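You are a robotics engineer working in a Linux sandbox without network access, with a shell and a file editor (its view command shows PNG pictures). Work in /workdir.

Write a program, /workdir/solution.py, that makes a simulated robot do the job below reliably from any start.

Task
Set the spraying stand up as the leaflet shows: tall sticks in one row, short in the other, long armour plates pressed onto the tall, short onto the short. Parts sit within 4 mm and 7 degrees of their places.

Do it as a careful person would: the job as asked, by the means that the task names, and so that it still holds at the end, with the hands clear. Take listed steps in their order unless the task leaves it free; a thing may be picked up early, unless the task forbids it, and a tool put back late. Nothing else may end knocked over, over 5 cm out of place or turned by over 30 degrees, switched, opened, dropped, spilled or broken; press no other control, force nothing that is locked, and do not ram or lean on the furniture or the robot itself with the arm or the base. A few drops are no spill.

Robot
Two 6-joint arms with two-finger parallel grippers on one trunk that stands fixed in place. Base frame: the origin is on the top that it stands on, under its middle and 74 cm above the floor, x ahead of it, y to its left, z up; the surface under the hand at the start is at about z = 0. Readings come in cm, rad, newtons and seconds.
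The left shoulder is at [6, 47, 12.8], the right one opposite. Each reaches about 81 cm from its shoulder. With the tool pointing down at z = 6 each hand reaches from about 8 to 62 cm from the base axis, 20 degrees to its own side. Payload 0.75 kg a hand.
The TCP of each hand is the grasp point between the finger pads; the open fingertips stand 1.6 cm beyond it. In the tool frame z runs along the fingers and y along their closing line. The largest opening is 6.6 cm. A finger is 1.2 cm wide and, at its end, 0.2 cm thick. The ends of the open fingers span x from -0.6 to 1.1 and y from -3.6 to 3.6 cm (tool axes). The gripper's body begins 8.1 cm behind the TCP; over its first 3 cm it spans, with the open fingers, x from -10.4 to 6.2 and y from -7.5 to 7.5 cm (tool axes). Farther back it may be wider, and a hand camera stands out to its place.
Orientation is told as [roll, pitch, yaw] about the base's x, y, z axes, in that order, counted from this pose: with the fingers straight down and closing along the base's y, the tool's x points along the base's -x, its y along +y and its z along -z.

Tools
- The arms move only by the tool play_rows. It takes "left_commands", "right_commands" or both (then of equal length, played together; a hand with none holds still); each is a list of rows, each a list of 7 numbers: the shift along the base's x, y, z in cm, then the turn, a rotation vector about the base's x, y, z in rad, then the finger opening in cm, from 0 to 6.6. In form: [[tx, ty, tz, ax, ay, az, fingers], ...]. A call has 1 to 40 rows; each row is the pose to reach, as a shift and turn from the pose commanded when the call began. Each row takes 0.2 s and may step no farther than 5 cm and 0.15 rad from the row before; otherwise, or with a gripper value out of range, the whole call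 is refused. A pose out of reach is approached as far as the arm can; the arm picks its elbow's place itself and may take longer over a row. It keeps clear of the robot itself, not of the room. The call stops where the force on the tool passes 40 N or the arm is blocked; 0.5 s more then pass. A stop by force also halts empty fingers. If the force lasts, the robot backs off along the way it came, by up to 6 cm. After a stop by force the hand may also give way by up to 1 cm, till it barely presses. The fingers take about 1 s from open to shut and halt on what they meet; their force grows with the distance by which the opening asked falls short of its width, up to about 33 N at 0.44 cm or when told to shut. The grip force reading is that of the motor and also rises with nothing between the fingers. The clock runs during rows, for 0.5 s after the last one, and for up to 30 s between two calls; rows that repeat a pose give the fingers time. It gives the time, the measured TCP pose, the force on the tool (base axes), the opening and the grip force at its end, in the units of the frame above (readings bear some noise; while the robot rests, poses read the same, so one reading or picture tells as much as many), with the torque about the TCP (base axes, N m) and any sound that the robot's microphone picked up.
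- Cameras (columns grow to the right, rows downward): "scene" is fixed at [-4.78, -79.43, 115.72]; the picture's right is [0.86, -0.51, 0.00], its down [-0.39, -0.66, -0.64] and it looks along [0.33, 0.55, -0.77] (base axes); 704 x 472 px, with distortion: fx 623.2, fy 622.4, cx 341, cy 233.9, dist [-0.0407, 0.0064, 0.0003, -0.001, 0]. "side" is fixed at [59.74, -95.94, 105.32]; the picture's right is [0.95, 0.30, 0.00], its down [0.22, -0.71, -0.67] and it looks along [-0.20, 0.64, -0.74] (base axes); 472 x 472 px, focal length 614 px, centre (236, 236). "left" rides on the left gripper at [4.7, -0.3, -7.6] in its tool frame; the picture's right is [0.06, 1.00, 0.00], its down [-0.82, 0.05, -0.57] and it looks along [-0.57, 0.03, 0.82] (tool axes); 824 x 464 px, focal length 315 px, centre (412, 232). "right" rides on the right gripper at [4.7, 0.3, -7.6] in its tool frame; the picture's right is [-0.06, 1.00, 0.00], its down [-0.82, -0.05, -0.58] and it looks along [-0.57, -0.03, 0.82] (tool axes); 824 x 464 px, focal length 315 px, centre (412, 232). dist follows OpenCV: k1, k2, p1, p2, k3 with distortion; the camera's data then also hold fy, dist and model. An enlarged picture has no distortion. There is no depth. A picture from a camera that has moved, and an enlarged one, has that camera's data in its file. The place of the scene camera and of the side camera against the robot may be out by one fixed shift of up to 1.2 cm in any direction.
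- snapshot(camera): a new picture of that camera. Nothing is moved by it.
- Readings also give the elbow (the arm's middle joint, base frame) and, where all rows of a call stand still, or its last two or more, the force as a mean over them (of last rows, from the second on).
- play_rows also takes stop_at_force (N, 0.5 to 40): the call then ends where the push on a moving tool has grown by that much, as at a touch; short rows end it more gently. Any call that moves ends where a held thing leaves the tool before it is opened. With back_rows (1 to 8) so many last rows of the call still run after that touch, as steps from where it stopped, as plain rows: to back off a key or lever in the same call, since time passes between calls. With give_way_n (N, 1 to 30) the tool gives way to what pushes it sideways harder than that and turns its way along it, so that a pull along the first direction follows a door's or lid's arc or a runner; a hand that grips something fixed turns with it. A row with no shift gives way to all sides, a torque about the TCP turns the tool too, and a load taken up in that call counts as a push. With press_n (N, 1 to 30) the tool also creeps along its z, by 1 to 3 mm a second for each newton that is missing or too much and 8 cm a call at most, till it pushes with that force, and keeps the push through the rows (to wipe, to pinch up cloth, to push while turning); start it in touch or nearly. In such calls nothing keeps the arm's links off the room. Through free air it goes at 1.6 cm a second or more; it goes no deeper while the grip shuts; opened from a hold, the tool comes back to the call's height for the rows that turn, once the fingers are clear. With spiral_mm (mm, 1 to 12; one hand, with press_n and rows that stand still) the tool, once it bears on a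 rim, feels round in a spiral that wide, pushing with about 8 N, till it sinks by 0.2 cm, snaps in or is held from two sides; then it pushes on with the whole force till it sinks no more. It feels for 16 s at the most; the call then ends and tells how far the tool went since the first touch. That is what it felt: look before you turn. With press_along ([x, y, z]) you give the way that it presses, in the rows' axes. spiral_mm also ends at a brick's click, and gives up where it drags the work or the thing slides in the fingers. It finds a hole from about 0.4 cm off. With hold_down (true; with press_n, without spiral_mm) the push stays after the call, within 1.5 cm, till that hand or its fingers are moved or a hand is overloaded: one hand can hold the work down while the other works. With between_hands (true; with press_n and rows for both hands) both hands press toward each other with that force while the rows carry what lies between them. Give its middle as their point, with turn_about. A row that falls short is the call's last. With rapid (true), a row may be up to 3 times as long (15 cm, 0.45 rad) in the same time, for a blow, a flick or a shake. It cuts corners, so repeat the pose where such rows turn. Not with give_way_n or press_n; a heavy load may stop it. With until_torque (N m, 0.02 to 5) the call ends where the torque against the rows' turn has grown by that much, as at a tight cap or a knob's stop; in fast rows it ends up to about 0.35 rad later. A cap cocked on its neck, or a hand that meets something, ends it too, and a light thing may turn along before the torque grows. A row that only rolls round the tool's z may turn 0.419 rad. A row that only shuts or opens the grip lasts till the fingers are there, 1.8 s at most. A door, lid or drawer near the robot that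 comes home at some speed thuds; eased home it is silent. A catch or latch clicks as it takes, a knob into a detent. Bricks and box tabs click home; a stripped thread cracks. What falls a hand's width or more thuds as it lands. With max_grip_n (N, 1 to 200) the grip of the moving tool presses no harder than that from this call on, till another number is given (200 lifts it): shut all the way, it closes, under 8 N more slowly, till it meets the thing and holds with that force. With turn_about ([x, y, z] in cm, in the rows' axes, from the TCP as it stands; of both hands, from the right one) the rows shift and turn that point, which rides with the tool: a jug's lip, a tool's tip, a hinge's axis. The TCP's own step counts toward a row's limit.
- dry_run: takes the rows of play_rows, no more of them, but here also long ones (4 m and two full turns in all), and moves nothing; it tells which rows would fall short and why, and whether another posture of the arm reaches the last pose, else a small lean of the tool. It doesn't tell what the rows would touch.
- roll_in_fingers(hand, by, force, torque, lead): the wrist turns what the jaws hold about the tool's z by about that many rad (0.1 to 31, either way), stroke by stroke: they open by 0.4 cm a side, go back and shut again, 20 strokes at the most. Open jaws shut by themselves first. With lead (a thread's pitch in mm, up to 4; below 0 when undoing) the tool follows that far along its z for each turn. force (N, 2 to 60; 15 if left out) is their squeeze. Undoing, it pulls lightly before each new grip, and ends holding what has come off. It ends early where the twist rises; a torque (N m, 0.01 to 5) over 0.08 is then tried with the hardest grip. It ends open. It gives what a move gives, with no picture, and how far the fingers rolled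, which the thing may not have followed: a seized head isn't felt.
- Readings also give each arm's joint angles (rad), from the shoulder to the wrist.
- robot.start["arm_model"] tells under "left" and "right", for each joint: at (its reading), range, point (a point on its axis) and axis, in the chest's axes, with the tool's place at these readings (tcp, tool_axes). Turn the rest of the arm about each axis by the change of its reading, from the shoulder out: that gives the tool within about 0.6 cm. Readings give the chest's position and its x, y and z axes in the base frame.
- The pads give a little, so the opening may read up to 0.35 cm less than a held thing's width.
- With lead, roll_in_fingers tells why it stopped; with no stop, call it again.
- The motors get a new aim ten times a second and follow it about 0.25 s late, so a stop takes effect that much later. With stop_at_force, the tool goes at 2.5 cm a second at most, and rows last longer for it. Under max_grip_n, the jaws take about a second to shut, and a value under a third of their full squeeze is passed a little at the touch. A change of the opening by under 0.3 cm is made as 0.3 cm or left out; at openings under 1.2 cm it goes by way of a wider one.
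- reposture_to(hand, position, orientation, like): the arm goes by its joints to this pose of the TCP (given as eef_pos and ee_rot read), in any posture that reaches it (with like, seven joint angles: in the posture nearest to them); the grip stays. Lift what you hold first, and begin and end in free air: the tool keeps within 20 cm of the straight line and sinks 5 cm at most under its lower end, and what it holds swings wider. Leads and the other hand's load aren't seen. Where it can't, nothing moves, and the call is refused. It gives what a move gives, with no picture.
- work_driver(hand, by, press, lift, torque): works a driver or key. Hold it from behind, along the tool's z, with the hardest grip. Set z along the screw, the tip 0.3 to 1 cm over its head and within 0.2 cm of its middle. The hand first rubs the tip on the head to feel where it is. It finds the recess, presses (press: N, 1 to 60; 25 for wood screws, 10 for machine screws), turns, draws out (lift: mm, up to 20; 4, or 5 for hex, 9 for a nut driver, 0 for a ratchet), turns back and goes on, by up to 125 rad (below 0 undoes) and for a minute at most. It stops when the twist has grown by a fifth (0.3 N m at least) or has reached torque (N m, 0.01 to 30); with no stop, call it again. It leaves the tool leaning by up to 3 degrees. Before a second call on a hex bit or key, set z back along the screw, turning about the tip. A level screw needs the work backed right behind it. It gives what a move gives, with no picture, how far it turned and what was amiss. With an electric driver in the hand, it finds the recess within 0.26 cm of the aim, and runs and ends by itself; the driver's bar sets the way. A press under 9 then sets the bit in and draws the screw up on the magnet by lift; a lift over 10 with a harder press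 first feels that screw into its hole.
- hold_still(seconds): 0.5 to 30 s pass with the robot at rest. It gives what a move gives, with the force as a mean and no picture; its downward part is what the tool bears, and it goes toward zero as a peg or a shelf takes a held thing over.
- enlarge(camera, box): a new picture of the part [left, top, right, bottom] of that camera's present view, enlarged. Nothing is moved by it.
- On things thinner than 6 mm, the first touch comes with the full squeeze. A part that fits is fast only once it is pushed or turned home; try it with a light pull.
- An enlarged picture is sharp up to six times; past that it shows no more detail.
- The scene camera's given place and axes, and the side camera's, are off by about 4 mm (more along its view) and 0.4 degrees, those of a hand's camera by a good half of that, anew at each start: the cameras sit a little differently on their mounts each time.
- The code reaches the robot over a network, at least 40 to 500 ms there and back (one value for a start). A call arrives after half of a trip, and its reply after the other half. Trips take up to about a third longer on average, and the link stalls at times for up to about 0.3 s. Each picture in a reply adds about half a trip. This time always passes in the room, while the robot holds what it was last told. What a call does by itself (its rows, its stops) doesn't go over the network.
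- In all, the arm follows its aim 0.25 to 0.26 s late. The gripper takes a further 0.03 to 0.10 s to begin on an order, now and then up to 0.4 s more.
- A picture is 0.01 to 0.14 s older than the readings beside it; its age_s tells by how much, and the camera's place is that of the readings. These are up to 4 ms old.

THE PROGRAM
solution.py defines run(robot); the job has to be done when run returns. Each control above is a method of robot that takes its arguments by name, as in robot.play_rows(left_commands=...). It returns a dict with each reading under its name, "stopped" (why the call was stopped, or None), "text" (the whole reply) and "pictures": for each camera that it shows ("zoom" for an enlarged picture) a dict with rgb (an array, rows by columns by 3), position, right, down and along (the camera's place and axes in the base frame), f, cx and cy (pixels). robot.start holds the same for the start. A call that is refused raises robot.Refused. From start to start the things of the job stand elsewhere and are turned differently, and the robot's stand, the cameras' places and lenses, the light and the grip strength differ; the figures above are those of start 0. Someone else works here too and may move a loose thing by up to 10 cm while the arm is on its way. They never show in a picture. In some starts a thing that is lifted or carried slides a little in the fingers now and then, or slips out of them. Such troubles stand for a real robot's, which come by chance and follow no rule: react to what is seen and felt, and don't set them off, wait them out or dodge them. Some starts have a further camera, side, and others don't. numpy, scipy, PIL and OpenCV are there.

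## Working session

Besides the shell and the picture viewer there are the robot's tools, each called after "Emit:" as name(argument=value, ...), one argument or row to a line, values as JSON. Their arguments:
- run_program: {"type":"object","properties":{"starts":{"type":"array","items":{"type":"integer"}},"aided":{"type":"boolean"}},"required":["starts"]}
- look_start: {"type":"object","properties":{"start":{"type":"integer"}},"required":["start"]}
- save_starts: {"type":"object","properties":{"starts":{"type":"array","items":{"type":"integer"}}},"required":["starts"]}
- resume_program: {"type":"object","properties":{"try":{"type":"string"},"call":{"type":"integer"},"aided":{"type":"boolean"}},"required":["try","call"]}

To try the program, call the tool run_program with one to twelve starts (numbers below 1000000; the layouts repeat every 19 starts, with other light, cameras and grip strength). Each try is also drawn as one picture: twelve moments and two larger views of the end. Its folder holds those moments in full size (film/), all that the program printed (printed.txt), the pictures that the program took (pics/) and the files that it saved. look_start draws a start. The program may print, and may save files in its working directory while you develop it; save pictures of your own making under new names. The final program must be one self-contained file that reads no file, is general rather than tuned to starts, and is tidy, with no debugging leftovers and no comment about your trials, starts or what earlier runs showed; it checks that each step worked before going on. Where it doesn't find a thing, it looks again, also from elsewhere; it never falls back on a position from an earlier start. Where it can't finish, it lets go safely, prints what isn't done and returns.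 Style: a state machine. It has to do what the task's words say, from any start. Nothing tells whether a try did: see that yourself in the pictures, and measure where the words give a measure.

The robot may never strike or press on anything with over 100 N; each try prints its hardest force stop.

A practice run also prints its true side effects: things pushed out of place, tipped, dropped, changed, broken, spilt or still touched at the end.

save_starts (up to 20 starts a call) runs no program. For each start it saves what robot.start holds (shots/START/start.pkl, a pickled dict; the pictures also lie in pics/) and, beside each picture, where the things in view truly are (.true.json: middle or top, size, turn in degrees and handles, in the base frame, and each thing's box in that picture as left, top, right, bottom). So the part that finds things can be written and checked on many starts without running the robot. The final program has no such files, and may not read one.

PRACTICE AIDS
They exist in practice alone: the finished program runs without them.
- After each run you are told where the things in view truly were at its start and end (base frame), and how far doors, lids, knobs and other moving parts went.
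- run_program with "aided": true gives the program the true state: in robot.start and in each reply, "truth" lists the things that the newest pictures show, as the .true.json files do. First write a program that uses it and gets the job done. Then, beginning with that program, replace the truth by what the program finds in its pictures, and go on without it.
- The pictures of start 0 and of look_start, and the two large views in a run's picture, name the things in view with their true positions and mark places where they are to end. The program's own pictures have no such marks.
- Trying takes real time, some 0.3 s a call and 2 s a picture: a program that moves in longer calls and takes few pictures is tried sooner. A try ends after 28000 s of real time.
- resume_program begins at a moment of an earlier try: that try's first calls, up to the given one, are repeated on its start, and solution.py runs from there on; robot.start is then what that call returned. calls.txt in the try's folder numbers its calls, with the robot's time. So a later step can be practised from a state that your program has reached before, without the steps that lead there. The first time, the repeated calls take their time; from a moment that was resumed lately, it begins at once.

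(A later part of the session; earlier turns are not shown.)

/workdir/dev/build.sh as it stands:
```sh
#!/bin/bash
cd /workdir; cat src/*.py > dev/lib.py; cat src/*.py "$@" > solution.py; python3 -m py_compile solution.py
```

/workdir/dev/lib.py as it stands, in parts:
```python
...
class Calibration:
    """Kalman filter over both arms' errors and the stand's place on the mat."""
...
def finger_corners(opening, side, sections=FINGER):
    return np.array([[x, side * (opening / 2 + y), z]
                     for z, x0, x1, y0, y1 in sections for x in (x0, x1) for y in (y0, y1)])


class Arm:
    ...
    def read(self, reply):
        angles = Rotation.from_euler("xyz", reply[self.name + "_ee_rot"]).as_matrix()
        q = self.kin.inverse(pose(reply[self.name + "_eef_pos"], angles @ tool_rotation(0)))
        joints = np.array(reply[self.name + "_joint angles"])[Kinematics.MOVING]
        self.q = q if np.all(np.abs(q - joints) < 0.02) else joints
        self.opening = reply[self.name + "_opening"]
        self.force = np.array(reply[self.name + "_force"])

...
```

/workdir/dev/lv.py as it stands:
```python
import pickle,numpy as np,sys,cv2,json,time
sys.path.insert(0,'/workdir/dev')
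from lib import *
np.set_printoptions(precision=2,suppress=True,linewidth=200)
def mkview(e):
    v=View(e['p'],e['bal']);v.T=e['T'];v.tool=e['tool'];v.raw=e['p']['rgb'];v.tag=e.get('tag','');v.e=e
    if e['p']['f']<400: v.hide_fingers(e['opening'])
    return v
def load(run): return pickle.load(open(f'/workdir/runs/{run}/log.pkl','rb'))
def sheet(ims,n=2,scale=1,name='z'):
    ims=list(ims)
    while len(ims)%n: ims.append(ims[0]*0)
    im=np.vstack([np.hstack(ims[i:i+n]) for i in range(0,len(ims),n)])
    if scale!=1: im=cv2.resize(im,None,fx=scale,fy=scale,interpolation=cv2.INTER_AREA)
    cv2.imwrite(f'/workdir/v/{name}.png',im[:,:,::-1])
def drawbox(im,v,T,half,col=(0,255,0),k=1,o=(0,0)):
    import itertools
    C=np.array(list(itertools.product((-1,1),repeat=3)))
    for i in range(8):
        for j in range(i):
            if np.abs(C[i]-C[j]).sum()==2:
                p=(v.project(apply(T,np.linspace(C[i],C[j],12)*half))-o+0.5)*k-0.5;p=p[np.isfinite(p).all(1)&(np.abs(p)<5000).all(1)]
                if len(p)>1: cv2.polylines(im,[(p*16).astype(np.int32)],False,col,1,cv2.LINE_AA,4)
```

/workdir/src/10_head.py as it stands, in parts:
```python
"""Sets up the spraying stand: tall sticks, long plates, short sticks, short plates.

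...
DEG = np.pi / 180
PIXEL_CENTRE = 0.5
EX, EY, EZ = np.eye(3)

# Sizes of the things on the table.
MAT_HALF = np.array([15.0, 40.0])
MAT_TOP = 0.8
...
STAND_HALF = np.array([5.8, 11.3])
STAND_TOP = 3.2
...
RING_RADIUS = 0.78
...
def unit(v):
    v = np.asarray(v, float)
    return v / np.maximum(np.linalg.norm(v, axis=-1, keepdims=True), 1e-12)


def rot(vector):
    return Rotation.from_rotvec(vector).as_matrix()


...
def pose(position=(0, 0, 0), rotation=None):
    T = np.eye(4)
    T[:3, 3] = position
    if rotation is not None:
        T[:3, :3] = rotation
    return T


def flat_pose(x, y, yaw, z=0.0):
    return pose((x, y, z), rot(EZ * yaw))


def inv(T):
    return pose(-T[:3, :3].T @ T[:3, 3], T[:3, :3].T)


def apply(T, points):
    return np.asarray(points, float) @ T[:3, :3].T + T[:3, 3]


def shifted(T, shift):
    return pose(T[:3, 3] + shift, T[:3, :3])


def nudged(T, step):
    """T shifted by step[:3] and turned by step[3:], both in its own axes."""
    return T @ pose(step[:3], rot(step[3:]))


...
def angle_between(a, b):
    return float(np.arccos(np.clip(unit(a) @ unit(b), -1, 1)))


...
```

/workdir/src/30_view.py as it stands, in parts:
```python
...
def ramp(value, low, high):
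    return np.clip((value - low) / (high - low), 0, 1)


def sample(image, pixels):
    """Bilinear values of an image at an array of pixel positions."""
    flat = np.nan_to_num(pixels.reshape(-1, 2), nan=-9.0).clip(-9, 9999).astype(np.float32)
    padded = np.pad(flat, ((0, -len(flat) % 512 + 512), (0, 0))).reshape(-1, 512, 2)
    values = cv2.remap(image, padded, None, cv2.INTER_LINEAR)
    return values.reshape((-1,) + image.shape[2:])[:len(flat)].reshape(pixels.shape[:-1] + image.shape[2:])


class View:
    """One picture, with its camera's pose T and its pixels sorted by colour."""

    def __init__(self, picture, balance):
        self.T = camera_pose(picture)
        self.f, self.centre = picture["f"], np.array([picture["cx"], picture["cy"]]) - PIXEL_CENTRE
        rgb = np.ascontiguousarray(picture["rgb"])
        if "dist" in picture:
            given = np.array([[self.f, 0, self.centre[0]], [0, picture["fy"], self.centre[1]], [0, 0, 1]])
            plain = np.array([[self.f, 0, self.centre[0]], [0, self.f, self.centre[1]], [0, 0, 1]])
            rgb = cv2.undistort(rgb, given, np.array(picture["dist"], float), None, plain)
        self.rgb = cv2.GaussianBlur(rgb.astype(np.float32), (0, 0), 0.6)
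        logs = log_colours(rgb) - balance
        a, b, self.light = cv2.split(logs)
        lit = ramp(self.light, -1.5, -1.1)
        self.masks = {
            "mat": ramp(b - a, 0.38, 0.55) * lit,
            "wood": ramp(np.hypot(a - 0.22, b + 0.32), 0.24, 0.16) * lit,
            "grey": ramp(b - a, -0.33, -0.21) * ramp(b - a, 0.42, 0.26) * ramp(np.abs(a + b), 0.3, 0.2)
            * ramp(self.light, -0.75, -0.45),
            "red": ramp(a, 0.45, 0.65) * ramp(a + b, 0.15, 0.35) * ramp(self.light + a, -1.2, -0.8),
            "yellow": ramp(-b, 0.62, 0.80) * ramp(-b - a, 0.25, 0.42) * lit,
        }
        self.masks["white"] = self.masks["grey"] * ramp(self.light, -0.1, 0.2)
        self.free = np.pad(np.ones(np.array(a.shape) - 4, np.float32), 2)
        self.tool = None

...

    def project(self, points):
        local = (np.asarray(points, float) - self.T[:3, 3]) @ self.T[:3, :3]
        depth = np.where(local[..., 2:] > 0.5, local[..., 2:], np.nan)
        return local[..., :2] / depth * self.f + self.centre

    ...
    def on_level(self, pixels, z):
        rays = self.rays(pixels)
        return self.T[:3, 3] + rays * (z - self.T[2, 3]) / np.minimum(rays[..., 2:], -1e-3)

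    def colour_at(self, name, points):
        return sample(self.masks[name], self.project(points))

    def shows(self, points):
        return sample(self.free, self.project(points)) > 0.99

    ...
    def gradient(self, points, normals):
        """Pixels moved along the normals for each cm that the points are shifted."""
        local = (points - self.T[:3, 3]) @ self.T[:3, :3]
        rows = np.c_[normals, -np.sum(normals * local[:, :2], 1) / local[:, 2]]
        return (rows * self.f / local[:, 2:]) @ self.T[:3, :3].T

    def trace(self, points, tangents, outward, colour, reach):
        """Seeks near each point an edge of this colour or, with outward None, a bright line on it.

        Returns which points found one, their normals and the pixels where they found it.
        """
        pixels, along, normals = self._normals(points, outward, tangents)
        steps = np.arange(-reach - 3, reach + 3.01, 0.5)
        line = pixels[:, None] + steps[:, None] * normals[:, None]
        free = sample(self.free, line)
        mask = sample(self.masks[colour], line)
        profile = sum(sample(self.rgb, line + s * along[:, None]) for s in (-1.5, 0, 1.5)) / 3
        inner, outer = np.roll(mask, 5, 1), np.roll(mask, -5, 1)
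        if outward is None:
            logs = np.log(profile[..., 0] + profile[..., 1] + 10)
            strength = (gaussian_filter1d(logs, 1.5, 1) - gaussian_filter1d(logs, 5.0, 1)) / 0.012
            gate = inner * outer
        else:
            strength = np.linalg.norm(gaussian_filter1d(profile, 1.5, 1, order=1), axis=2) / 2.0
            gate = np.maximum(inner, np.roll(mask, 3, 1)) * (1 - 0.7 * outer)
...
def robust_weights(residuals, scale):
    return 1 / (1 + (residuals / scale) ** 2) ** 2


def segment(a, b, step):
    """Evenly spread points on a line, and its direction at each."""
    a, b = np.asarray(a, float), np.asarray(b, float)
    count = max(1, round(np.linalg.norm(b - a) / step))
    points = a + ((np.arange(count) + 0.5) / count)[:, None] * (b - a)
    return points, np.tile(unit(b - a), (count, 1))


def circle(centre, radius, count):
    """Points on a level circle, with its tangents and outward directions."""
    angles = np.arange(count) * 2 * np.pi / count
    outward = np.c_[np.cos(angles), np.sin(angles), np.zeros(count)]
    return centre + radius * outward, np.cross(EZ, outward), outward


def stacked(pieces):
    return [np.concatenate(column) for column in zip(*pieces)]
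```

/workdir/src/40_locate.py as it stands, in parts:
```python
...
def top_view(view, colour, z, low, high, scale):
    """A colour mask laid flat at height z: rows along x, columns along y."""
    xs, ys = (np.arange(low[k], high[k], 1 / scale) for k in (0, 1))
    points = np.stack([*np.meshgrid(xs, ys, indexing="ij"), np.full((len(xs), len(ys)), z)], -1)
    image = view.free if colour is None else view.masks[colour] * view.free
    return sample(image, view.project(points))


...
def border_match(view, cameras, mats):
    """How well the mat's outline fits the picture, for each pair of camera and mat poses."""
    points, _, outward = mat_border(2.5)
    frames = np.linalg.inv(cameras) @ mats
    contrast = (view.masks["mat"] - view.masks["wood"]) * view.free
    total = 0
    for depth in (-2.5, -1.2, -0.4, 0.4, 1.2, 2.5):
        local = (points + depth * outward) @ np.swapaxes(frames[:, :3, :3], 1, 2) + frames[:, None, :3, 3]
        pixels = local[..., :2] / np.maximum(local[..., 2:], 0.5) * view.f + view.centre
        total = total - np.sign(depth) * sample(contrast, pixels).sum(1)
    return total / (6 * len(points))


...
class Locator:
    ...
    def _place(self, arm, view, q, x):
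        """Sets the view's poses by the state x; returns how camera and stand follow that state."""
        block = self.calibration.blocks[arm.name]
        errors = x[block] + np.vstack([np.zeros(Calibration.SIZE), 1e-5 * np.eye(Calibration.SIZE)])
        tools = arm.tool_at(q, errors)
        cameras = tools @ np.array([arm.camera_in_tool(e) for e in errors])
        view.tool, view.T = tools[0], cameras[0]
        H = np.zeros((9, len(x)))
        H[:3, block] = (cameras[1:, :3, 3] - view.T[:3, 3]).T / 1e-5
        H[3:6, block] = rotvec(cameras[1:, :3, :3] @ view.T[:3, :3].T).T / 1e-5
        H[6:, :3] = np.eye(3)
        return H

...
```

View /workdir/v/z.png

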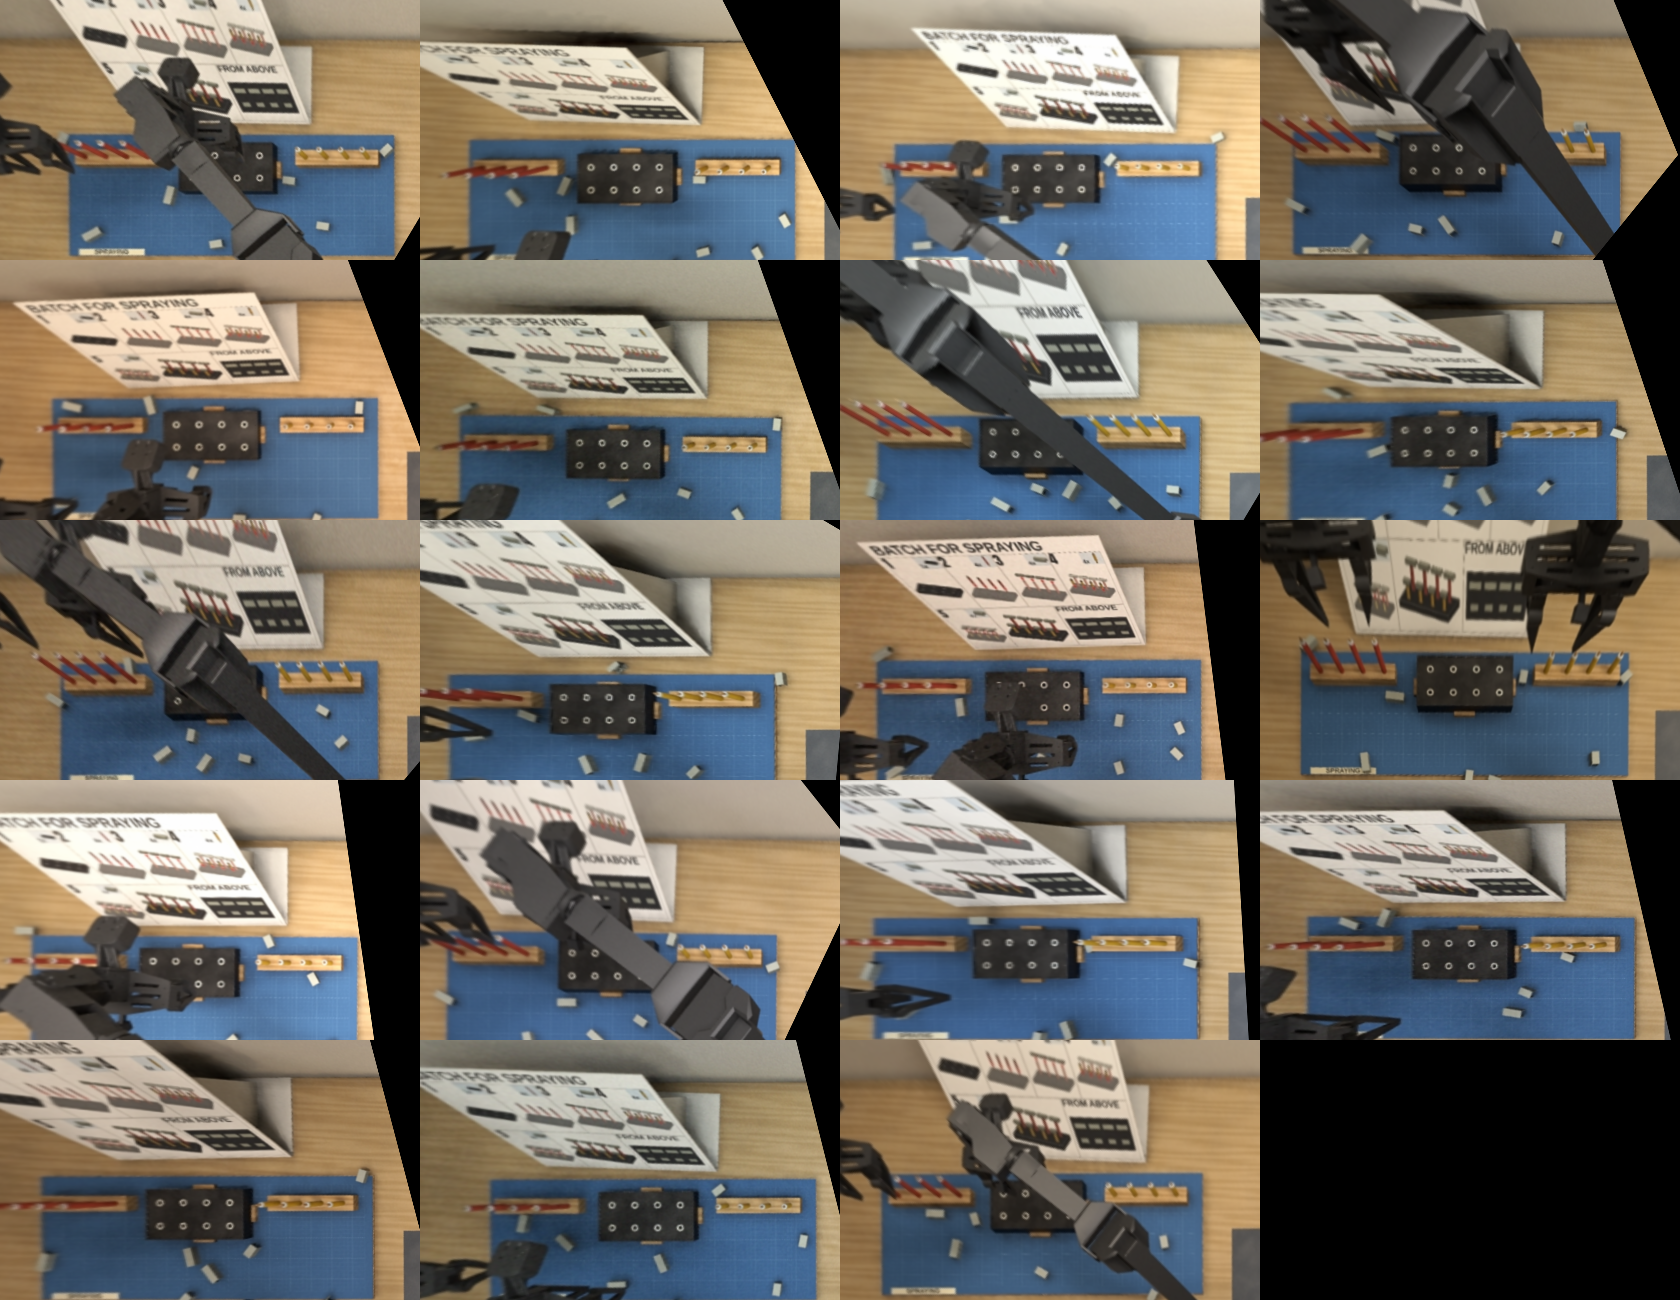

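```bash
cd /workdir; python3 - <<'E'
s=open('src/30_view.py').read()
s=s.replace('''def sample(image, pixels):
    """Bilinear values of an image at an array of pixel positions."""''','''def sample(image, pixels):
    """Bilinear values of an image at an array of pixel positions; bytes count from 0 to 1."""''')
s=s.replace('''    values = cv2.remap(image, padded, None, cv2.INTER_LINEAR)
''','''    values = cv2.remap(image, padded, None, cv2.INTER_LINEAR) / np.float32(255 if image.dtype == np.uint8 else 1)
''')
s=s.replace("self.rgb = cv2.GaussianBlur(rgb.astype(np.float32), (0, 0), 0.6)","self.rgb = (cv2.GaussianBlur(rgb.astype(np.float32), (0, 0), 0.6) * 256).astype(np.uint16)")
i=s.index("        a, b, self.light");j=s.index("    def project(")
s=s[:i]+'''        a, b, light = cv2.split(logs)
        lit = ramp(light, -1.5, -1.1)
        grey = (ramp(b - a, -0.33, -0.21) * ramp(b - a, 0.42, 0.26) * ramp(np.abs(a + b), 0.3, 0.2)
                * ramp(light, -0.75, -0.45))
        masks = {
            "mat": ramp(b - a, 0.38, 0.55) * lit,
            "wood": ramp(np.hypot(a - 0.22, b + 0.32), 0.24, 0.16) * lit,
            "grey": grey,
            "white": grey * ramp(light, -0.1, 0.2),
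            "dark": ramp(light, -0.6, -0.8),
            "red": ramp(a, 0.45, 0.65) * ramp(a + b, 0.15, 0.35) * ramp(light + a, -1.2, -0.8),
            "yellow": ramp(-b, 0.62, 0.80) * ramp(-b - a, 0.25, 0.42) * lit,
            "free": np.pad(np.ones(np.array(a.shape) - 4), 2),
        }
        self.masks = {name: (mask * 255).astype(np.uint8) for name, mask in masks.items()}
        self.tool = None

    @property
    def eye(self):
        return self.T[:3, 3]

    def blank(self):
        return np.zeros_like(self.masks["free"])

    def silhouette(self, points, image=None):
        """Paints the convex hull of these points, as far as they lie before the camera."""
        image = self.blank() if image is None else image
        pixels = self.project(points)
        pixels = pixels[np.isfinite(pixels).all(1)]
        if len(pixels) > 2:
            cv2.fillConvexPoly(image, cv2.convexHull(pixels.round().astype(np.int32)), 255)
        return image

    def hide_fingers(self, opening):
        cover = self.blank()
        for side in (-1, 1):
            self.silhouette(apply(self.tool, finger_corners(opening, side)), cover)
        near = grown(cover, 10) * (self.masks["dark"] > 127)
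        self.masks["free"] = np.pad(~grown(grown(cover, -5) | near, 1)[2:-2, 2:-2], 2)

    def cropped(self, centre, radius):
        """The part of the view that shows this ball, or None."""
        depth = (centre - self.eye) @ self.T[:3, 2]
        if depth < 2:
            return None
        pixel, size = self.project(centre), np.array(self.rgb.shape[1::-1])
        reach = radius * self.f * np.linalg.norm(centre - self.eye) / depth ** 2 + 12
        low, high = (np.clip(pixel + sign * reach, 0, size).astype(int) for sign in (-1, 1))
        if np.any(high - low < 12):
            return None
        crop, window = copy.copy(self), np.s_[low[1]:high[1], low[0]:high[0]]
        crop.centre, crop.rgb = self.centre - low, self.rgb[window].copy()
        crop.masks = {name: mask[window].copy() for name, mask in self.masks.items()}
        return crop

    def pixel_grid(self, step):
        height, width = self.rgb.shape[:2]
        return np.stack(np.meshgrid(np.arange(0, width, step), np.arange(0, height, step)), -1)

    def scale_at(self, point):
        """Pixels for each cm."""
        return self.f / max((point - self.eye) @ self.T[:3, 2], 1.0)

'''+s[j:]
s=s.replace("sample(self.free, self.project(points)) > 0.99",'self.colour_at("free", points) > 0.99').replace("sample(self.free, line)",'sample(self.masks["free"], line)')
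s=s.replace("for s in (-1.5, 0, 1.5)) / 3","for s in (-1.5, 0, 1.5)) / (3 * 256)")
s=s.replace('''class View:''','''def grown(mask, pixels):
    kernel = np.ones((2 * abs(pixels) + 1,) * 2, np.uint8)
    return cv2.dilate(mask, kernel) if pixels > 0 else cv2.erode(mask, kernel)


class View:''')
s=s.replace("self.T[:3, 3]) @","self.eye) @").replace("return self.T[:3, 3] + rays * (z - self.T[2, 3])","return self.eye + rays * (z - self.eye[2])")
open('src/30_view.py','w').write(s)
s=open('src/40_locate.py').read()
s=s.replace('''    image = view.free if colour is None else view.masks[colour] * view.free
    return sample(image, view.project(points))''','''    return view.colour_at(colour, points) * view.shows(points)''')
s=s.replace('''(view.masks["mat"] - view.masks["wood"]) * view.free''','''(view.masks["mat"] / np.float32(255) - view.masks["wood"] / np.float32(255)) * (view.masks["free"] > 0)''')
s=s.replace("view.T[:3, 3]","view.eye")
open('src/40_locate.py','w').write(s)
s=open('src/10_head.py').read()
s=s.replace("import itertools","import copy\nimport itertools")
s=s.replace("HOLES = ","""RACK_HALF = np.array([1.8, 10.5, 0.95])
RACK_TOP = 2.7
RACK_HOLES = np.array([[0, y, RACK_HALF[2]] for y in (-7.5, -2.5, 2.5, 7.5)])
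LEAFLET_WIDTH, LEAFLET_LENGTH, LEAFLET_SLOPE = 42.5, 28.0, 56 * DEG
HOLES = """)
s=s.replace("EX, EY, EZ = np.eye(3)\n","EX, EY, EZ = np.eye(3)\nCORNERS = np.array(list(itertools.product((-1, 1), repeat=3)))\n")
open('src/10_head.py','w').write(s)
E
cat > src/50_things.py <<'E'
# ------------------------------------------------------------------- things

def enter_box(origin, rays, half):
    """How far along each ray a box is entered, inf for a miss; all in the box's axes."""
    rays = np.where(np.abs(rays) < 1e-9, 1e-9, rays)
    a, b = (-half - origin) / rays, (half - origin) / rays
    near, far = np.minimum(a, b).max(-1), np.maximum(a, b).min(-1)
    return np.where((near <= far) & (near > 0), near, np.inf)


class Solids:
    """Boxes, each a pose and half sizes, to keep clear of and to hide things."""
    FAR = 3.0

    def __init__(self, boxes):
        self.boxes = [(T, np.asarray(half, float)) for T, half in boxes]

    def distance(self, points):
        """From each point to the nearest box, up to FAR; negative inside."""
        flat = points.reshape(-1, 3)
        low, high = flat.min(0) - self.FAR, flat.max(0) + self.FAR
        nearest = np.full(len(flat), self.FAR)
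        for T, half in self.boxes:
            extent = np.abs(T[:3, :3]) @ half
            if np.all(T[:3, 3] + extent > low) and np.all(T[:3, 3] - extent < high):
                x, y, z = np.abs(T[:3, :3].T @ (flat - T[:3, 3]).T) - half[:, None]
                outside = np.sqrt(np.maximum(x, 0) ** 2 + np.maximum(y, 0) ** 2 + np.maximum(z, 0) ** 2)
                nearest = np.minimum(nearest, outside + np.minimum(np.maximum(np.maximum(x, y), z), 0))
        return nearest.reshape(points.shape[:-1])

    def hit(self, origin, rays):
        return np.min([enter_box((origin - T[:3, 3]) @ T[:3, :3], rays @ T[:3, :3], half)
                       for T, half in self.boxes], 0)

    def height(self, points):
        """The height of the topmost surface at these places."""
        return 50 - self.hit(points * [1, 1, 0] + 50 * EZ, -EZ)


class Stick:
    """A painting stick along its z: peg, coloured body, collar, pointed pin."""
    RADIUS, PEG, COLLAR, PIN = 0.6, 1.6, 0.3, 1.0
    ATTITUDES = [rot(EY * 90 * DEG), rot(EY * -90 * DEG)]

    def __init__(self, name, length, colour):
        self.name, self.colour = name, colour
        self.half = np.array([self.RADIUS, self.RADIUS, length / 2])
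        self.low, self.high = self.PEG - length / 2, length / 2 - self.PIN - self.COLLAR
        self.seat = -self.low
        self.core = segment(self.low * EZ, self.high * EZ, 0.5)[0]
        self.hull = np.vstack([circle(z * EZ, self.RADIUS, 8)[0] for z in (self.low, self.high)])

    def outline(self, eye):
        """Points on the coloured body's outline as seen from eye, their tangents and outward directions."""
        heading = np.arctan2(eye[1], eye[0])
        grazing = np.arccos(self.RADIUS / max(np.hypot(eye[0], eye[1]), self.RADIUS))
        pieces = []
        for angle in (heading - grazing, heading + grazing):
            outward = rot(EZ * angle) @ EX
            points, tangents = segment(self.low * EZ, self.high * EZ, 0.3)
            pieces.append((points + self.RADIUS * outward, tangents, np.tile(outward, (len(points), 1))))
        for z, end in ((self.low, -1), (self.high, 1)):
            far_side = end < 0 and eye[2] < z
            outward = rot(np.outer(heading + np.pi * far_side + np.linspace(-1, 1, 7), EZ)) @ EX
            pieces.append((z * EZ + self.RADIUS * outward, np.cross(EZ, outward), np.tile(end * EZ, (7, 1))))
        return stacked(pieces)

    def mismatch(self, view, T):
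        """Low where the body has its colour and the white collar is at the right end."""
        collar, peg = view.colour_at("grey", apply(T, np.outer([self.high + 0.2, self.low - 0.2], EZ)))
        return 1 - view.colour_at(self.colour, apply(T, self.core)).mean() + 0.3 * (1 - collar + peg)


class Plate:
    """An armour plate: a channel along its x, open towards -z, with a socket in its middle."""
    WALL = 0.2
    ATTITUDES = [rot(axis * angle * DEG) for axis, angle in
                 ((EX, 0), (EX, 90), (EX, -90), (EX, 180), (EY, 90), (EY, -90))]
    colour = "grey"

    def __init__(self, name, length, stick):
        self.name, self.stick = name, stick
        self.half = x, y, z = np.array([length / 2, 0.9, 0.65])
        self.seat = stick.seat + stick.high + stick.COLLAR + z
        self.hull = CORNERS * self.half
        t = self.WALL / 2
        self.core = np.array([[a, b, z - t] for a in np.linspace(0.4 - x, x - 0.4, 5) for b in (-0.5, 0, 0.5)])
        self.pieces = Solids([(pose((0, 0, z - t)), (x, y, t)), (pose((0, y - t, 0)), (x, t, z)),
                              (pose((0, t - y, 0)), (x, t, z)), (pose((0, 0, -0.001)), (0.6, y - t, z))])
        inner, roof = y - self.WALL, z - self.WALL
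        profile = np.array([[0, -y, z], [0, y, z], [0, y, -z], [0, inner, -z], [0, inner, roof],
                            [0, -inner, roof], [0, -inner, -z], [0, -y, -z]])
        normals = np.cross(EX, unit(np.roll(profile, -1, 0) - profile))
        lines = [(profile[k] - x * EX, profile[k] + x * EX, normals[k] + normals[k - 1]) for k in (0, 1, 2, 3, 6, 7)]
        lines += [(profile[k] + end, profile[(k + 1) % 8] + end, normals[k] + unit(end))
                  for k in range(8) for end in (x * EX, -x * EX)]
        self.edges = stacked((*segment(a, b, 0.25), np.tile(unit(outward), (len(segment(a, b, 0.25)[0]), 1)))
                             for a, b, outward in lines)

    def outline(self, eye):
        points, _, outward = self.edges
        beside = np.isinf(self.pieces.hit(eye, points + 0.03 * outward - eye))
        return [column[beside] for column in self.edges]

    def mismatch(self, view, T):
        """Low where each outer face is evenly grey and nothing around the plate is."""
        step = max(1, int(view.scale_at(T[:3, 3]) / 10))
        grey, mat, wood, free = (view.masks[name][::step, ::step] / 255 for name in ("grey", "mat", "wood", "free"))
        light = np.log(view.rgb[::step, ::step, 1] / 256 + 8)
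        eye, rays = apply(inv(T), view.eye), view.rays(view.pixel_grid(step)) @ T[:3, :3]
        depth = self.pieces.hit(eye, rays)
        covered = np.isfinite(depth)
        cost = np.where(covered, 0.3 + 0.7 * np.maximum(mat, wood), grey)
        on_face = np.abs(np.abs(eye + np.where(covered, depth, 0)[..., None] * rays) - self.half) < 1e-4
        for face in np.moveaxis(on_face, -1, 0) & covered & (free > 0):
            if face.any():
                uneven = ramp(np.abs(light[face] - np.median(light[face])), 0.05, 0.3)
                cost[face] = np.maximum(uneven, np.maximum(mat, wood)[face])
        return np.sum(cost * free) * (step / view.scale_at(T[:3, 3])) ** 2 / 8


TALL_STICK, SHORT_STICK = Stick("tall stick", 9.9, "red"), Stick("short stick", 6.9, "yellow")
LONG_PLATE, SHORT_PLATE = Plate("long plate", 4.4, TALL_STICK), Plate("short plate", 3.0, SHORT_STICK)
# The leaflet's steps: each kind of part, and the holes of the stand that it goes to.
STEPS = {TALL_STICK: range(0, 4), LONG_PLATE: range(0, 4), SHORT_STICK: range(4, 8), SHORT_PLATE: range(4, 8)}


@dataclass(eq=False)
class Part:
    kind: object
    T: np.ndarray
    sights: list = field(default_factory=list)
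    failures: int = 0

    @property
    def centre(self):
        return self.T[:3, 3]

    @property
    def upright(self):
        return self.T[2, 2] > np.cos(45 * DEG)


@dataclass
class Fit:
    """A part's fitted pose; seen and found are shares of its outline in the first view."""
    kind: object
    T: np.ndarray
    seen: float
    found: float


def fit_pose(kind, start, views, frame, sigma, reaches=(0.5, 0.25, 0.12)):
    """Fits a part's outline to the views; it may leave start by about sigma, told in the axes of frame."""
    R, step, T = frame[:3, :3], np.zeros(6), start
    seen = found = 0.0
    for reach in reaches:
        marks = []
        for view in views:
            local, tangents, outward = kind.outline(apply(inv(T), view.eye))
            use = view.shows(apply(T, local))
            scale = view.scale_at(T[:3, 3])
            hits, normals, pixels = view.trace(apply(T, local[use]), tangents[use] @ T[:3, :3].T,
                                               outward[use] @ T[:3, :3].T, kind.colour, max(2, round(reach * scale)))
            marks.append((view, local[use][hits], normals, pixels, scale, use))
        for narrowing in (0.7, 0.4, 0.3):
            information, pull = np.diag(1 / np.square(sigma)), -step / np.square(sigma)
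            for view, local, normals, pixels, scale, use in marks[::-1]:
                points = apply(T, local)
                misses = np.nan_to_num(np.sum((pixels - view.project(points)) * normals, 1), nan=99)
                G = np.nan_to_num(view.gradient(points, normals))
                A = np.c_[G @ R, np.cross(points - frame[:3, 3] - R @ step[:3], G) @ R]
                weighted = A.T * robust_weights(misses, max(narrowing * reach * scale, 1.5)) / (1 + 0.03 * scale) ** 2
                information, pull = information + weighted @ A, pull + weighted @ misses
                seen, found = use.mean(), np.sum(np.abs(misses) < 1 + 0.035 * scale) / max(use.sum(), 1)
            step = step + np.linalg.solve(information, pull)
            T = nudged(frame, step) @ inv(frame) @ start
    return Fit(kind, T, seen, found)


def guesses_from_blob(view, blob, ground, kinds):
    """Resting poses that would give a blob about this outline, the likeliest first."""
    directions = circle(np.zeros(3), 1, 16)[0][:, :2]
    extent = (blob @ directions.T).max(0) + 0.5
    middle = (blob.min(0) + blob.max(0)) / 2
    turns = rot(np.outer(np.arange(0, 180, 6) * DEG, EZ))
    guesses = []
    for kind in kinds:
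        for attitude in kind.ATTITUDES:
            z = ground + np.abs(attitude[2]) @ kind.half
            corners = view.project(kind.hull @ np.swapaxes(turns @ attitude, 1, 2) + view.on_level(middle, z))
            gaps = extent - (corners @ directions.T).max(1)
            shifts = gaps @ directions / 8
            errors = np.nan_to_num(np.abs(gaps - shifts @ directions.T).mean(1), nan=1e3)
            k = errors.argmin()
            T = pose(view.on_level(middle + shifts[k], z), turns[k] @ attitude)
            guesses.append((errors[k] / view.scale_at(T[:3, 3]), kind, T))
    return sorted(guesses, key=lambda guess: guess[0])


def find_rack(views, mat, kind):
    """The pose of the rack in which these sticks stand, or None."""
    scale = 4
    low, high = mat[:2, 3] - MAT_HALF - 3, mat[:2, 3] + MAT_HALF + 3
    levels = RACK_TOP + np.linspace(0.6, kind.high - kind.low - 0.6, 4)
    votes = np.min([sum(top_view(view, kind.colour, z, low, high, scale) for view in views)
                    / (0.7 + sum(top_view(view, "free", z, low, high, scale) for view in views)) for z in levels], 0)
    votes = cv2.GaussianBlur(votes, (0, 0), 1.5)
    peaks = np.argwhere((votes > 0.25) & (votes == cv2.dilate(votes, np.ones((21, 21))))) / scale + low
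    best = (0.0, None)
    for a, b in itertools.combinations(peaks, 2):
        if abs(np.linalg.norm(b - a) - np.ptp(RACK_HOLES[:, 1])) < 1:
            rack = flat_pose(*(a + b) / 2, np.arctan2(a[0] - b[0], b[1] - a[1]), RACK_TOP - RACK_HALF[2])
            score = sample(votes, (apply(rack, RACK_HOLES)[:, :2] - low)[:, ::-1] * scale).mean()
            best = max(best, (score, rack), key=lambda entry: entry[0])
    return best[1] if best[0] > 0.3 else None


def find_leaflet(views, mat):
    """The pose of the middle of the leaflet's foot, or None."""
    scale = 3
    low, high = mat[:2, 3] + [MAT_HALF[0] - 3, -55], mat[:2, 3] + [MAT_HALF[0] + 25, 55]
    paper, wood, blue, free = (sum(top_view(view, name, 0.3, low, high, scale) for view in views)
                               for name in ("grey", "wood", "mat", "free"))
    contrast = (paper - 3 * wood - 3 * blue).clip(-free, free) / (free + 0.3)
    cells = np.moveaxis(np.mgrid[-36:37, -84:85], 0, -1) / scale
    best = (0.0, None)
    for yaw in np.arange(-15, 15.1, 0.5) * DEG:
        x, y = np.moveaxis(cells @ rot(EZ * yaw)[:2, :2], -1, 0)
        beyond = np.maximum(-x, np.abs(y) - LEAFLET_WIDTH / 2)
        kernel = np.clip(-beyond * scale, -1, 1) * (np.abs(beyond) < 2) * (x < 6)
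        scores = cv2.filter2D(contrast, -1, kernel / np.abs(kernel).sum(), borderType=cv2.BORDER_CONSTANT)
        if scores.max() > best[0]:
            best = scores.max(), flat_pose(*(np.unravel_index(scores.argmax(), scores.shape) + low * scale) / scale, yaw)
    return best[1] if best[0] > 0.3 else None


E
cat > src/60_world.py <<'E'
# -------------------------------------------------------------------- world

class World:
    """What is known of the table: its fixtures, the loose parts and the parts on the stand."""
    TABLE_LOW, TABLE_HIGH = np.array([2.0, -58.0]), np.array([66.0, 58.0])
    ARM_BASE_HALF, MAST_HALF = (10.0, 10.0, 1.2), (5.0, 5.0, 3.0)

    def __init__(self, calibration, mat, shoulders):
        self.calibration, self.mat, self.shoulders = calibration, mat, shoulders
        self.racks = {}
        self.leaflet = None
        self.loose = []
        self.mounted = {}

    def seat(self, kind, hole):
        """The pose in which a part belongs."""
        return self.calibration.stand @ flat_pose(*HOLES[hole, :2], 90 * DEG, STAND_TOP + kind.seat)

    def grounds(self):
        """The boxes on which parts can lie."""
        stand = self.calibration.stand
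        boxes = [(pose((40, 0, -5)), (200, 200, 5)), (self.mat, (*MAT_HALF, MAT_TOP)), (stand, (*STAND_HALF, STAND_TOP))]
        for side in (-1, 1):
            boxes.append((stand @ pose((side * (STAND_HALF[0] + 0.6), 0, 1.3)), (0.6, 2.7, 0.6)))
            boxes.append((stand @ pose((0, side * (STAND_HALF[1] + 0.6), 1.3)), (2.7, 0.6, 0.6)))
        return boxes + [(rack, RACK_HALF) for rack in self.racks.values()]

    def _leaflet_card(self):
        """The leaflet's face; until it is found, one that may stand anywhere behind the mat."""
        foot = self.mat @ pose((MAT_HALF[0] + 2, 0, 0)) if self.leaflet is None else self.leaflet
        width = LEAFLET_WIDTH + (20 if self.leaflet is None else 1)
        slope = pose((0, 0, 0.5), rot(-EY * LEAFLET_SLOPE))
        return foot @ slope @ pose((LEAFLET_LENGTH / 2 - 0.5, 0, -1.5)), (LEAFLET_LENGTH / 2 + 0.5, width / 2, 1.5)

    def fixtures(self):
        boxes = [self._leaflet_card(), (pose((0, 0, 3)), self.MAST_HALF), (pose((0, 0, 60)), (2.5, 2.5, 60))]
        for x, y, _ in self.shoulders:
            boxes += [(pose((x, y, 1.2)), self.ARM_BASE_HALF), (pose((x, y, 7)), (6, 6, 7))]
        return boxes

    def part_boxes(self, without=None):
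        return ([(part.T, part.kind.half) for part in self.loose if part is not without]
                + [(self.seat(kind, hole), kind.half) for (kind, hole), part in self.mounted.items()
                   if part is not without])

    def solids(self, without=None):
        return Solids(self.grounds() + self.fixtures() + self.part_boxes(without))

    def sight(self, view, centre, radius, without=None):
        """The view cropped to a place, with all that stands before it masked out; None if out of the picture."""
        crop = view.cropped(centre, radius)
        if crop is not None:
            rays = unit(crop.rays(crop.pixel_grid(3)))
            depth = self.solids(without).hit(crop.eye, rays)
            nearer = depth < rays @ (centre - crop.eye)
            hidden = nearer & (crop.eye[2] + np.where(nearer, depth, 0) * rays[..., 2] > centre[2] - 0.2)
            hidden = hidden.repeat(3, 0).repeat(3, 1)[:crop.rgb.shape[0], :crop.rgb.shape[1]]
            crop.masks["free"][hidden] = 0
        return crop

    def sight_of(self, view, part):
        """The same for a part; None unless most of it shows."""
        sight = self.sight(view, part.centre, max(np.linalg.norm(part.kind.half), 2.5) + 0.6, part)
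        shown = sight is not None and sight.shows(apply(part.T, part.kind.core)).mean() > 0.7
        return sight if shown else None

    def fit_resting(self, kind, T, sights):
        """Fits a part that stands in a hole or lies on the ground."""
        centre = T[:3, 3]
        if isinstance(kind, Stick) and T[2, 2] > 0.9:
            ground = Solids(self.grounds()).height(centre)
            foot = pose((*centre[:2], ground))
            return fit_pose(kind, shifted(foot, kind.seat * EZ), sights, foot, (0.7, 0.7, 0.1, DEG, DEG, 1e-3))
        heights = Solids(self.grounds()).height(apply(T, CORNERS * (kind.half + 0.1)))
        up = T[:3, np.abs(T[2, :3]).argmax()] if isinstance(kind, Plate) else EZ - T[2, 2] * T[:3, 2]
        up = unit(up * np.sign(up[2]))
        if np.ptp(heights) > 0.1:
            return fit_pose(kind, T, sights, pose(centre), (2, 2, 0.3, 12 * DEG, 12 * DEG, 0.5),
                            (0.5, 0.4, 0.25, 0.12))
        R = rot(np.cross(up, EZ) / np.sinc(angle_between(up, EZ) / np.pi)) @ T[:3, :3]
        z = heights[0] + (np.abs(R[2]) @ kind.half if isinstance(kind, Plate) else kind.RADIUS)
        level = pose((*centre[:2], z), R)
        return fit_pose(kind, level, sights, pose(level[:3, 3]), (2, 2, 0.04, 0.7 * DEG, 0.7 * DEG, 0.5))

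    def _best_fit(self, guesses, sights):
        fits = [self.fit_resting(kind, T, sights) for kind, T in guesses]
        weights = np.array([min(sight.scale_at(fits[0].T[:3, 3]), 20) for sight in sights]) ** 2
        return min(fits, key=lambda fit: np.average([fit.kind.mismatch(sight, fit.T) for sight in sights],
                                                    weights=weights) - 0.3 * fit.found)

    def _blobs(self, view, colour, without=None):
        """Outlines of the patches of this colour that nothing known accounts for, and the ground under each."""
        known = view.blank()
        for T, half in [self._leaflet_card()] + self.part_boxes(without):
            view.silhouette(apply(T, np.mgrid[-1:1:9j, -1:1:9j, -1:1:2j].reshape(3, -1).T * half), known)
        for hole in apply(self.calibration.stand, HOLES):
            view.silhouette(circle(hole, RING_RADIUS + 0.1, 10)[0], known)
        patches = (view.masks[colour] & view.masks["free"] & ~grown(known, 1) > 127).astype(np.uint8)
        grounds = Solids([(shifted(T, 0.6 * EZ), half) for T, half in self.grounds()])
        for contour in cv2.findContours(grown(grown(patches, -1), 1), cv2.RETR_EXTERNAL, cv2.CHAIN_APPROX_NONE)[0]:
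            blob = contour[:, 0].astype(float)
            ray = view.rays(blob.mean(0))
            if ray[2] > -0.3 * np.linalg.norm(ray):
                continue
            point = view.eye + grounds.hit(view.eye, ray) * ray
            scale = view.scale_at(point)
            if (scale > 6 and 1.2 < cv2.contourArea(contour) / scale ** 2 < 22
                    and np.all(point[:2] > self.TABLE_LOW) and np.all(point[:2] < self.TABLE_HIGH)):
                yield blob, point

    def _guesses(self, view, blob, point, colour):
        kinds = [kind for kind in STEPS if kind.colour == colour]
        guesses = guesses_from_blob(view, blob, float(Solids(self.grounds()).height(point)), kinds)
        return [(kind, T) for error, kind, T in guesses if error < min(guesses[0][0] + 0.1, 0.35)][:8]

    @staticmethod
    def _credible(fit, sight):
        core = apply(fit.T, fit.kind.core)
        return fit.seen > 0.55 and fit.found > 0.55 and sight.colour_at(fit.kind.colour, core).mean() > 0.4

    def study(self, part, view):
        """Judges anew what a loose part is and how it lies; tells whether the view bears it out."""
        sight = self.sight_of(view, part)
        if sight is None:
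            return False
        guesses = [(part.kind, part.T)]
        if isinstance(part.kind, Plate) or not part.upright:
            for blob, point in self._blobs(view, part.kind.colour, part):
                if np.linalg.norm(point - part.centre) < 2:
                    guesses += self._guesses(view, blob, point, part.kind.colour)
        sights = [sight] + part.sights
        fit = self._best_fit(guesses, sights)
        if not self._credible(fit, sight) and part.sights:
            sights = [sight]
            fit = self._best_fit(guesses, sights)
        if not self._credible(fit, sight):
            return False
        part.kind, part.T = fit.kind, fit.T
        part.sights = sights[:1] + sorted(sights[1:], key=lambda old: -old.scale_at(part.centre))[:2]
        return True

    def scan(self, view):
        """Drops the loose parts that are gone, refines those that show well and adds new ones."""
        for part in list(self.loose):
            sight = self.sight_of(view, part)
            if sight is None or sight.scale_at(part.centre) < 6:
                continue
            scales = [old.scale_at(part.centre) for old in part.sights]
            if sight.colour_at(part.kind.colour, apply(part.T, part.kind.core)).mean() < 0.15:
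                self.loose.remove(part)
            elif len(scales) < 2 or sight.scale_at(part.centre) > 1.5 * max(scales):
                self.study(part, view)
        for kind, rack in self.racks.items():
            for hole in apply(rack, RACK_HOLES):
                self._add_standing(view, kind, hole)
        for colour in ("red", "yellow", "grey"):
            for blob, point in list(self._blobs(view, colour)):
                guesses = self._guesses(view, blob, point, colour)
                sight = self.sight(view, point, 3.0 if colour == "grey" else 6.0) if guesses else None
                if sight is not None:
                    self._add(self._best_fit(guesses, [sight]), sight)

    def _add_standing(self, view, kind, hole):
        part = Part(kind, pose(hole + kind.seat * EZ))
        if all(np.linalg.norm(other.centre - part.centre) > 2 for other in self.loose):
            sight = self.sight_of(view, part)
            if sight is not None and sight.colour_at(kind.colour, apply(part.T, kind.core)).mean() > 0.8:
                self._add(self.fit_resting(kind, part.T, [sight]), sight)

    def _add(self, fit, sight):
        apart = Solids(self.part_boxes() + self.fixtures()).distance(apply(fit.T, fit.kind.core)).min() > -0.1
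        if apart and self._credible(fit, sight):
            self.loose.append(Part(fit.kind, fit.T, [sight]))


E
dev/build.sh; cat >> dev/lv.py <<'E'
def truth(s):
    import re
    out=[];on=False
    for l in open('/workdir/v/a1.txt'):
        if l.startswith('start'): on=int(l.split()[1])==s%19;continue
        if on:
            m=re.match(r'\s*(\w+) .*?(\w+) (\[.*?\]) (\[.*?\]) (\S+) (\S+)',l);out.append((m[1]+' '+m[2],np.array(eval(m[3])),float(m[5]),float(m[6]),eval(m[4])))
    return out
def mkworld(L):
    S=L[-1]['stand'];cal=Calibration(('left','right'),np.r_[S[:2,3],np.arctan2(S[1,0],S[0,0])])
    return World(cal,L[0]['mat'],[(6,47,0),(6,-47,0)])
E
cat > dev/a22.py <<'E'
from lv import *
for run,s in(('012_start3',3),('007_start0',0),('005_start9',9)):
    L=load(run)[:12];V=[mkview(e) for e in L];w=mkworld(L);t=time.time()
    for k in(TALL_STICK,SHORT_STICK): w.racks[k]=find_rack(V,w.mat,k);print(w.racks[k][:2,3]-w.mat[:2,3],w.racks[k][1,0])
    w.leaflet=find_leaflet(V,w.mat);print(w.leaflet[:2,3]-w.mat[:2,3],w.leaflet[1,0]/DEG,time.time()-t)
    for v in V: t=time.time();w.scan(v);print(len(w.loose),round(time.time()-t,1),end=' | ')
    print()
    Tr=truth(s);off=np.r_[np.mean([t[1][:2] for t in Tr if 'stick' in t[0]],0)-np.mean([r[:2,3] for r in w.racks.values()],0),0]
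    for p in w.loose:
        t=min(Tr,key=lambda t:np.linalg.norm(t[1]-off-p.centre))
        print(p.kind.name,t[0],p.centre,p.centre+off-t[1],p.T[2,:3],round(np.arctan2(p.T[1,0],p.T[0,0])/DEG%180),t[2]%180,t[3],len(p.sights))
E
cd dev; python3 a22.py
```

```text
[ 8.38 26.62] -0.016946718543287463
[  8.25 -26.62] 0.0
[17.33  5.33] 1.4998286585732534 0.9293737411499023
6 0.3 | 8 0.4 | 8 0.1 | 9 0.3 | 9 0.2 | 9 0.2 | 12 0.2 | 15 0.3 | 15 0.1 | 15 0.3 | 15 0.2 | 15 0.1 | 
tall stick tall stick [43.93 24.06  6.19] [0.27 0.06 0.09] [-0.    0.01  1.  ] 0 90.0 0.0 3
tall stick tall stick [43.92 19.03  6.16] [0.25 0.03 0.06] [0. 0. 1.] 180 90.0 0.0 2
long plate long plate [26.81  1.48  1.44] [ 0.15  0.08 -0.06] [0. 0. 1.] 36 35.0 0.0 2
short plate short plate [25.91  8.87  1.44] [ 0.14  0.07 -0.06] [0. 0. 1.] 77 76.0 0.0 2
long plate long plate [48.22 16.08  1.45] [ 0.26  0.08 -0.05] [ 0. -0.  1.] 71 71.0 0.0 2
long plate long plate [31.42 37.82  1.33] [ 0.16  0.12 -0.17] [-0.01  0.03  1.  ] 63 63.0 0.0 2
tall stick tall stick [44.   34.15  6.11] [0.34 0.15 0.01] [-0.  0.  1.] 0 90.0 0.0 2
tall stick tall stick [44.02 29.11  6.09] [ 0.35  0.11 -0.01] [0. 0. 1.] 180 90.0 0.0 2
short stick short stick [ 43.84 -19.04   4.7 ] [ 0.18 -0.04  0.1 ] [0.01 0.01 1.  ] 180 90.0 0.0 3
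short stick short stick [ 43.93 -24.01   4.67] [ 0.27 -0.01  0.07] [ 0. -0.  1.] 0 90.0 0.0 2
short plate short plate [ 23.79 -25.13   1.46] [ 0.13 -0.03 -0.04] [-0.  0.  1.] 163 163.0 0.0 2
short plate short plate [ 51.52 -30.51   0.65] [ 0.36 -0.21 -0.35] [-0.  0.  1.] 88 91.0 29.0 2
short stick short stick [ 44.03 -34.1    4.55] [ 0.37 -0.1  -0.05] [0.01 0.   1.  ] 180 90.0 0.0 2
short stick short stick [ 44.04 -29.06   4.54] [ 0.38 -0.06 -0.06] [0. 0. 1.] 180 90.0 0.0 2
short plate short plate [ 44.4  -14.89   1.5 ] [ 0.24 -0.09  0.  ] [-0.04 -0.02  1.  ] 37 37.0 0.0 2
[ 8.38 26.62] -0.016946718543287463
[  8.25 -26.5 ] 0.0
[18.  2.] -0.9999492312032947 0.992987871170044
7 0.2 | 9 0.5 | 9 0.0 | 11 0.5 | 11 0.2 | 11 0.2 | 15 0.3 | 16 0.2 | 16 0.1 | 16 0.3 | 16 0.5 | 16 0.6 | 
tall stick tall stick [44.59 15.06  6.18] [ 0.28 -0.    0.08] [-0.    0.01  1.  ] 0 90.0 0.0 3
tall stick tall stick [44.56 10.07  6.2 ] [0.24 0.01 0.1 ] [0.   0.01 1.  ] 180 90.0 0.0 3
short plate short plate [23.66 -5.64  1.44] [ 0.15 -0.   -0.06] [ 0.01 -0.    1.  ] 98 99.0 0.0 2
short plate long plate [15.51 -6.39  0.63] [-0.4  -0.46 -0.07] [ 0. -0.  1.] 39 39.0 0.0 2
long plate long plate [35.61  5.68  1.45] [ 0.2   0.01 -0.05] [-0.  0.  1.] 166 166.0 0.0 2
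long plate long plate [26.09 24.54  1.46] [ 0.18  0.08 -0.04] [-0.   -0.01  1.  ] 118 119.0 0.0 2
long plate long plate [49.18 32.57  0.87] [ 0.37  0.01 -0.13] [-0.04 -0.78  0.62] 160 161.0 30.0 2
tall stick tall stick [44.71 25.19  6.07] [ 0.39  0.13 -0.03] [-0.  0.  1.] 0 90.0 0.0 2
tall stick tall stick [44.72 20.13  6.05] [ 0.41  0.07 -0.05] [-0.  0.  1.] 0 90.0 0.0 2
short stick short stick [ 44.54 -28.02   4.72] [ 0.23 -0.09  0.12] [ 0. -0.  1.] 0 90.0 0.0 3
short stick short stick [ 45.89 -43.55   3.24] [ 1.58 -0.61 -1.36] [ 1.    0.   -0.04] 164 90.0 0.0 2
short stick short stick [ 44.58 -32.99   4.67] [ 0.26 -0.05  0.07] [-0.01 -0.    1.  ] 180 90.0 0.0 3
short plate short plate [ 39.23 -23.48   1.45] [ 0.22 -0.04 -0.05] [-0.  0.  1.] 83 83.0 0.0 2
short plate short plate [ 28.09 -31.7    1.45] [ 0.18 -0.06 -0.05] [ 0. -0.  1.] 81 81.0 0.0 2
short plate short plate [ 46.79 -47.29   1.4 ] [ 0.28 -0.15 -0.1 ] [ 0.03 -0.01  1.  ] 133 133.0 0.0 2
short stick short stick [ 44.65 -38.04   4.56] [ 0.33 -0.11 -0.04] [0. 0. 1.] 180 90.0 0.0 2
[ 8.5  26.62] 0.0
[  8.25 -26.5 ] 0.0
[19.67 -3.  ] 0.0 0.705848217010498
8 0.4 | 10 0.7 | 10 0.3 | 11 0.2 | 11 0.2 | 11 0.3 | 14 0.2 | 17 0.4 | 17 0.0 | 17 0.1 | 17 0.2 | 17 0.3 | 
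tall stick tall stick [39.55 19.54  6.19] [ 0.17 -0.03  0.09] [0. 0. 1.] 180 90.0 0.0 2
tall stick tall stick [39.6  24.55  6.17] [ 0.22 -0.02  0.07] [-0.01  0.01  1.  ] 0 90.0 0.0 3
long plate long plate [24.28 -7.97  1.42] [ 0.11 -0.03 -0.08] [-0. -0.  1.] 162 162.0 0.0 2
short plate short plate [47.56 -1.3   0.82] [ 0.19 -0.17 -0.08] [ 0.03 -1.    0.05] 127 129.0 90.0 2
long plate long plate [23.75  5.27  1.44] [ 0.07  0.01 -0.06] [0. 0. 1.] 24 25.0 0.0 2
long plate long plate [35.61 19.38  1.46] [ 0.13  0.02 -0.04] [0.02 0.01 1.  ] 69 69.0 0.0 2
long plate long plate [30.69 32.51  1.46] [ 0.11  0.05 -0.04] [0. 0. 1.] 99 99.0 0.0 2
short plate long plate [16.83 36.69  1.45] [-13.74   4.23  -0.05] [-0.  0. -1.] 90 99.0 0.0 1
tall stick tall stick [39.71 29.62  6.05] [ 0.34  0.06 -0.05] [0. 0. 1.] 180 90.0 0.0 2
tall stick tall stick [39.7  34.68  6.08] [ 0.32  0.12 -0.02] [-0.  0.  1.] 0 90.0 0.0 2
short stick short stick [ 39.54 -18.52   4.72] [ 0.16 -0.09  0.12] [-0.  0.  1.] 0 90.0 0.0 3
short stick short stick [ 39.59 -23.49   4.64] [ 0.21 -0.05  0.04] [-0.   -0.01  1.  ] 180 90.0 0.0 3
short plate short plate [ 22.   -20.76   1.45] [ 0.13 -0.02 -0.05] [-0.   -0.01  1.  ] 133 134.0 0.0 2
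short plate short plate [ 44.82 -41.11   0.62] [ 0.25 -0.17 -0.08] [-0.   -0.01  1.  ] 6 7.0 0.0 2
short stick short stick [ 39.65 -33.6    4.57] [ 0.27 -0.16 -0.03] [ 0.01 -0.    1.  ] 0 90.0 0.0 2
short stick short stick [ 39.66 -28.56   4.55] [ 0.29 -0.12 -0.05] [0. 0. 1.] 180 90.0 0.0 2
short plate short plate [ 14.15 -30.23   0.9 ] [ 0.08 -0.09 -0.  ] [ 0. -1.  0.] 88 88.0 90.0 1
```

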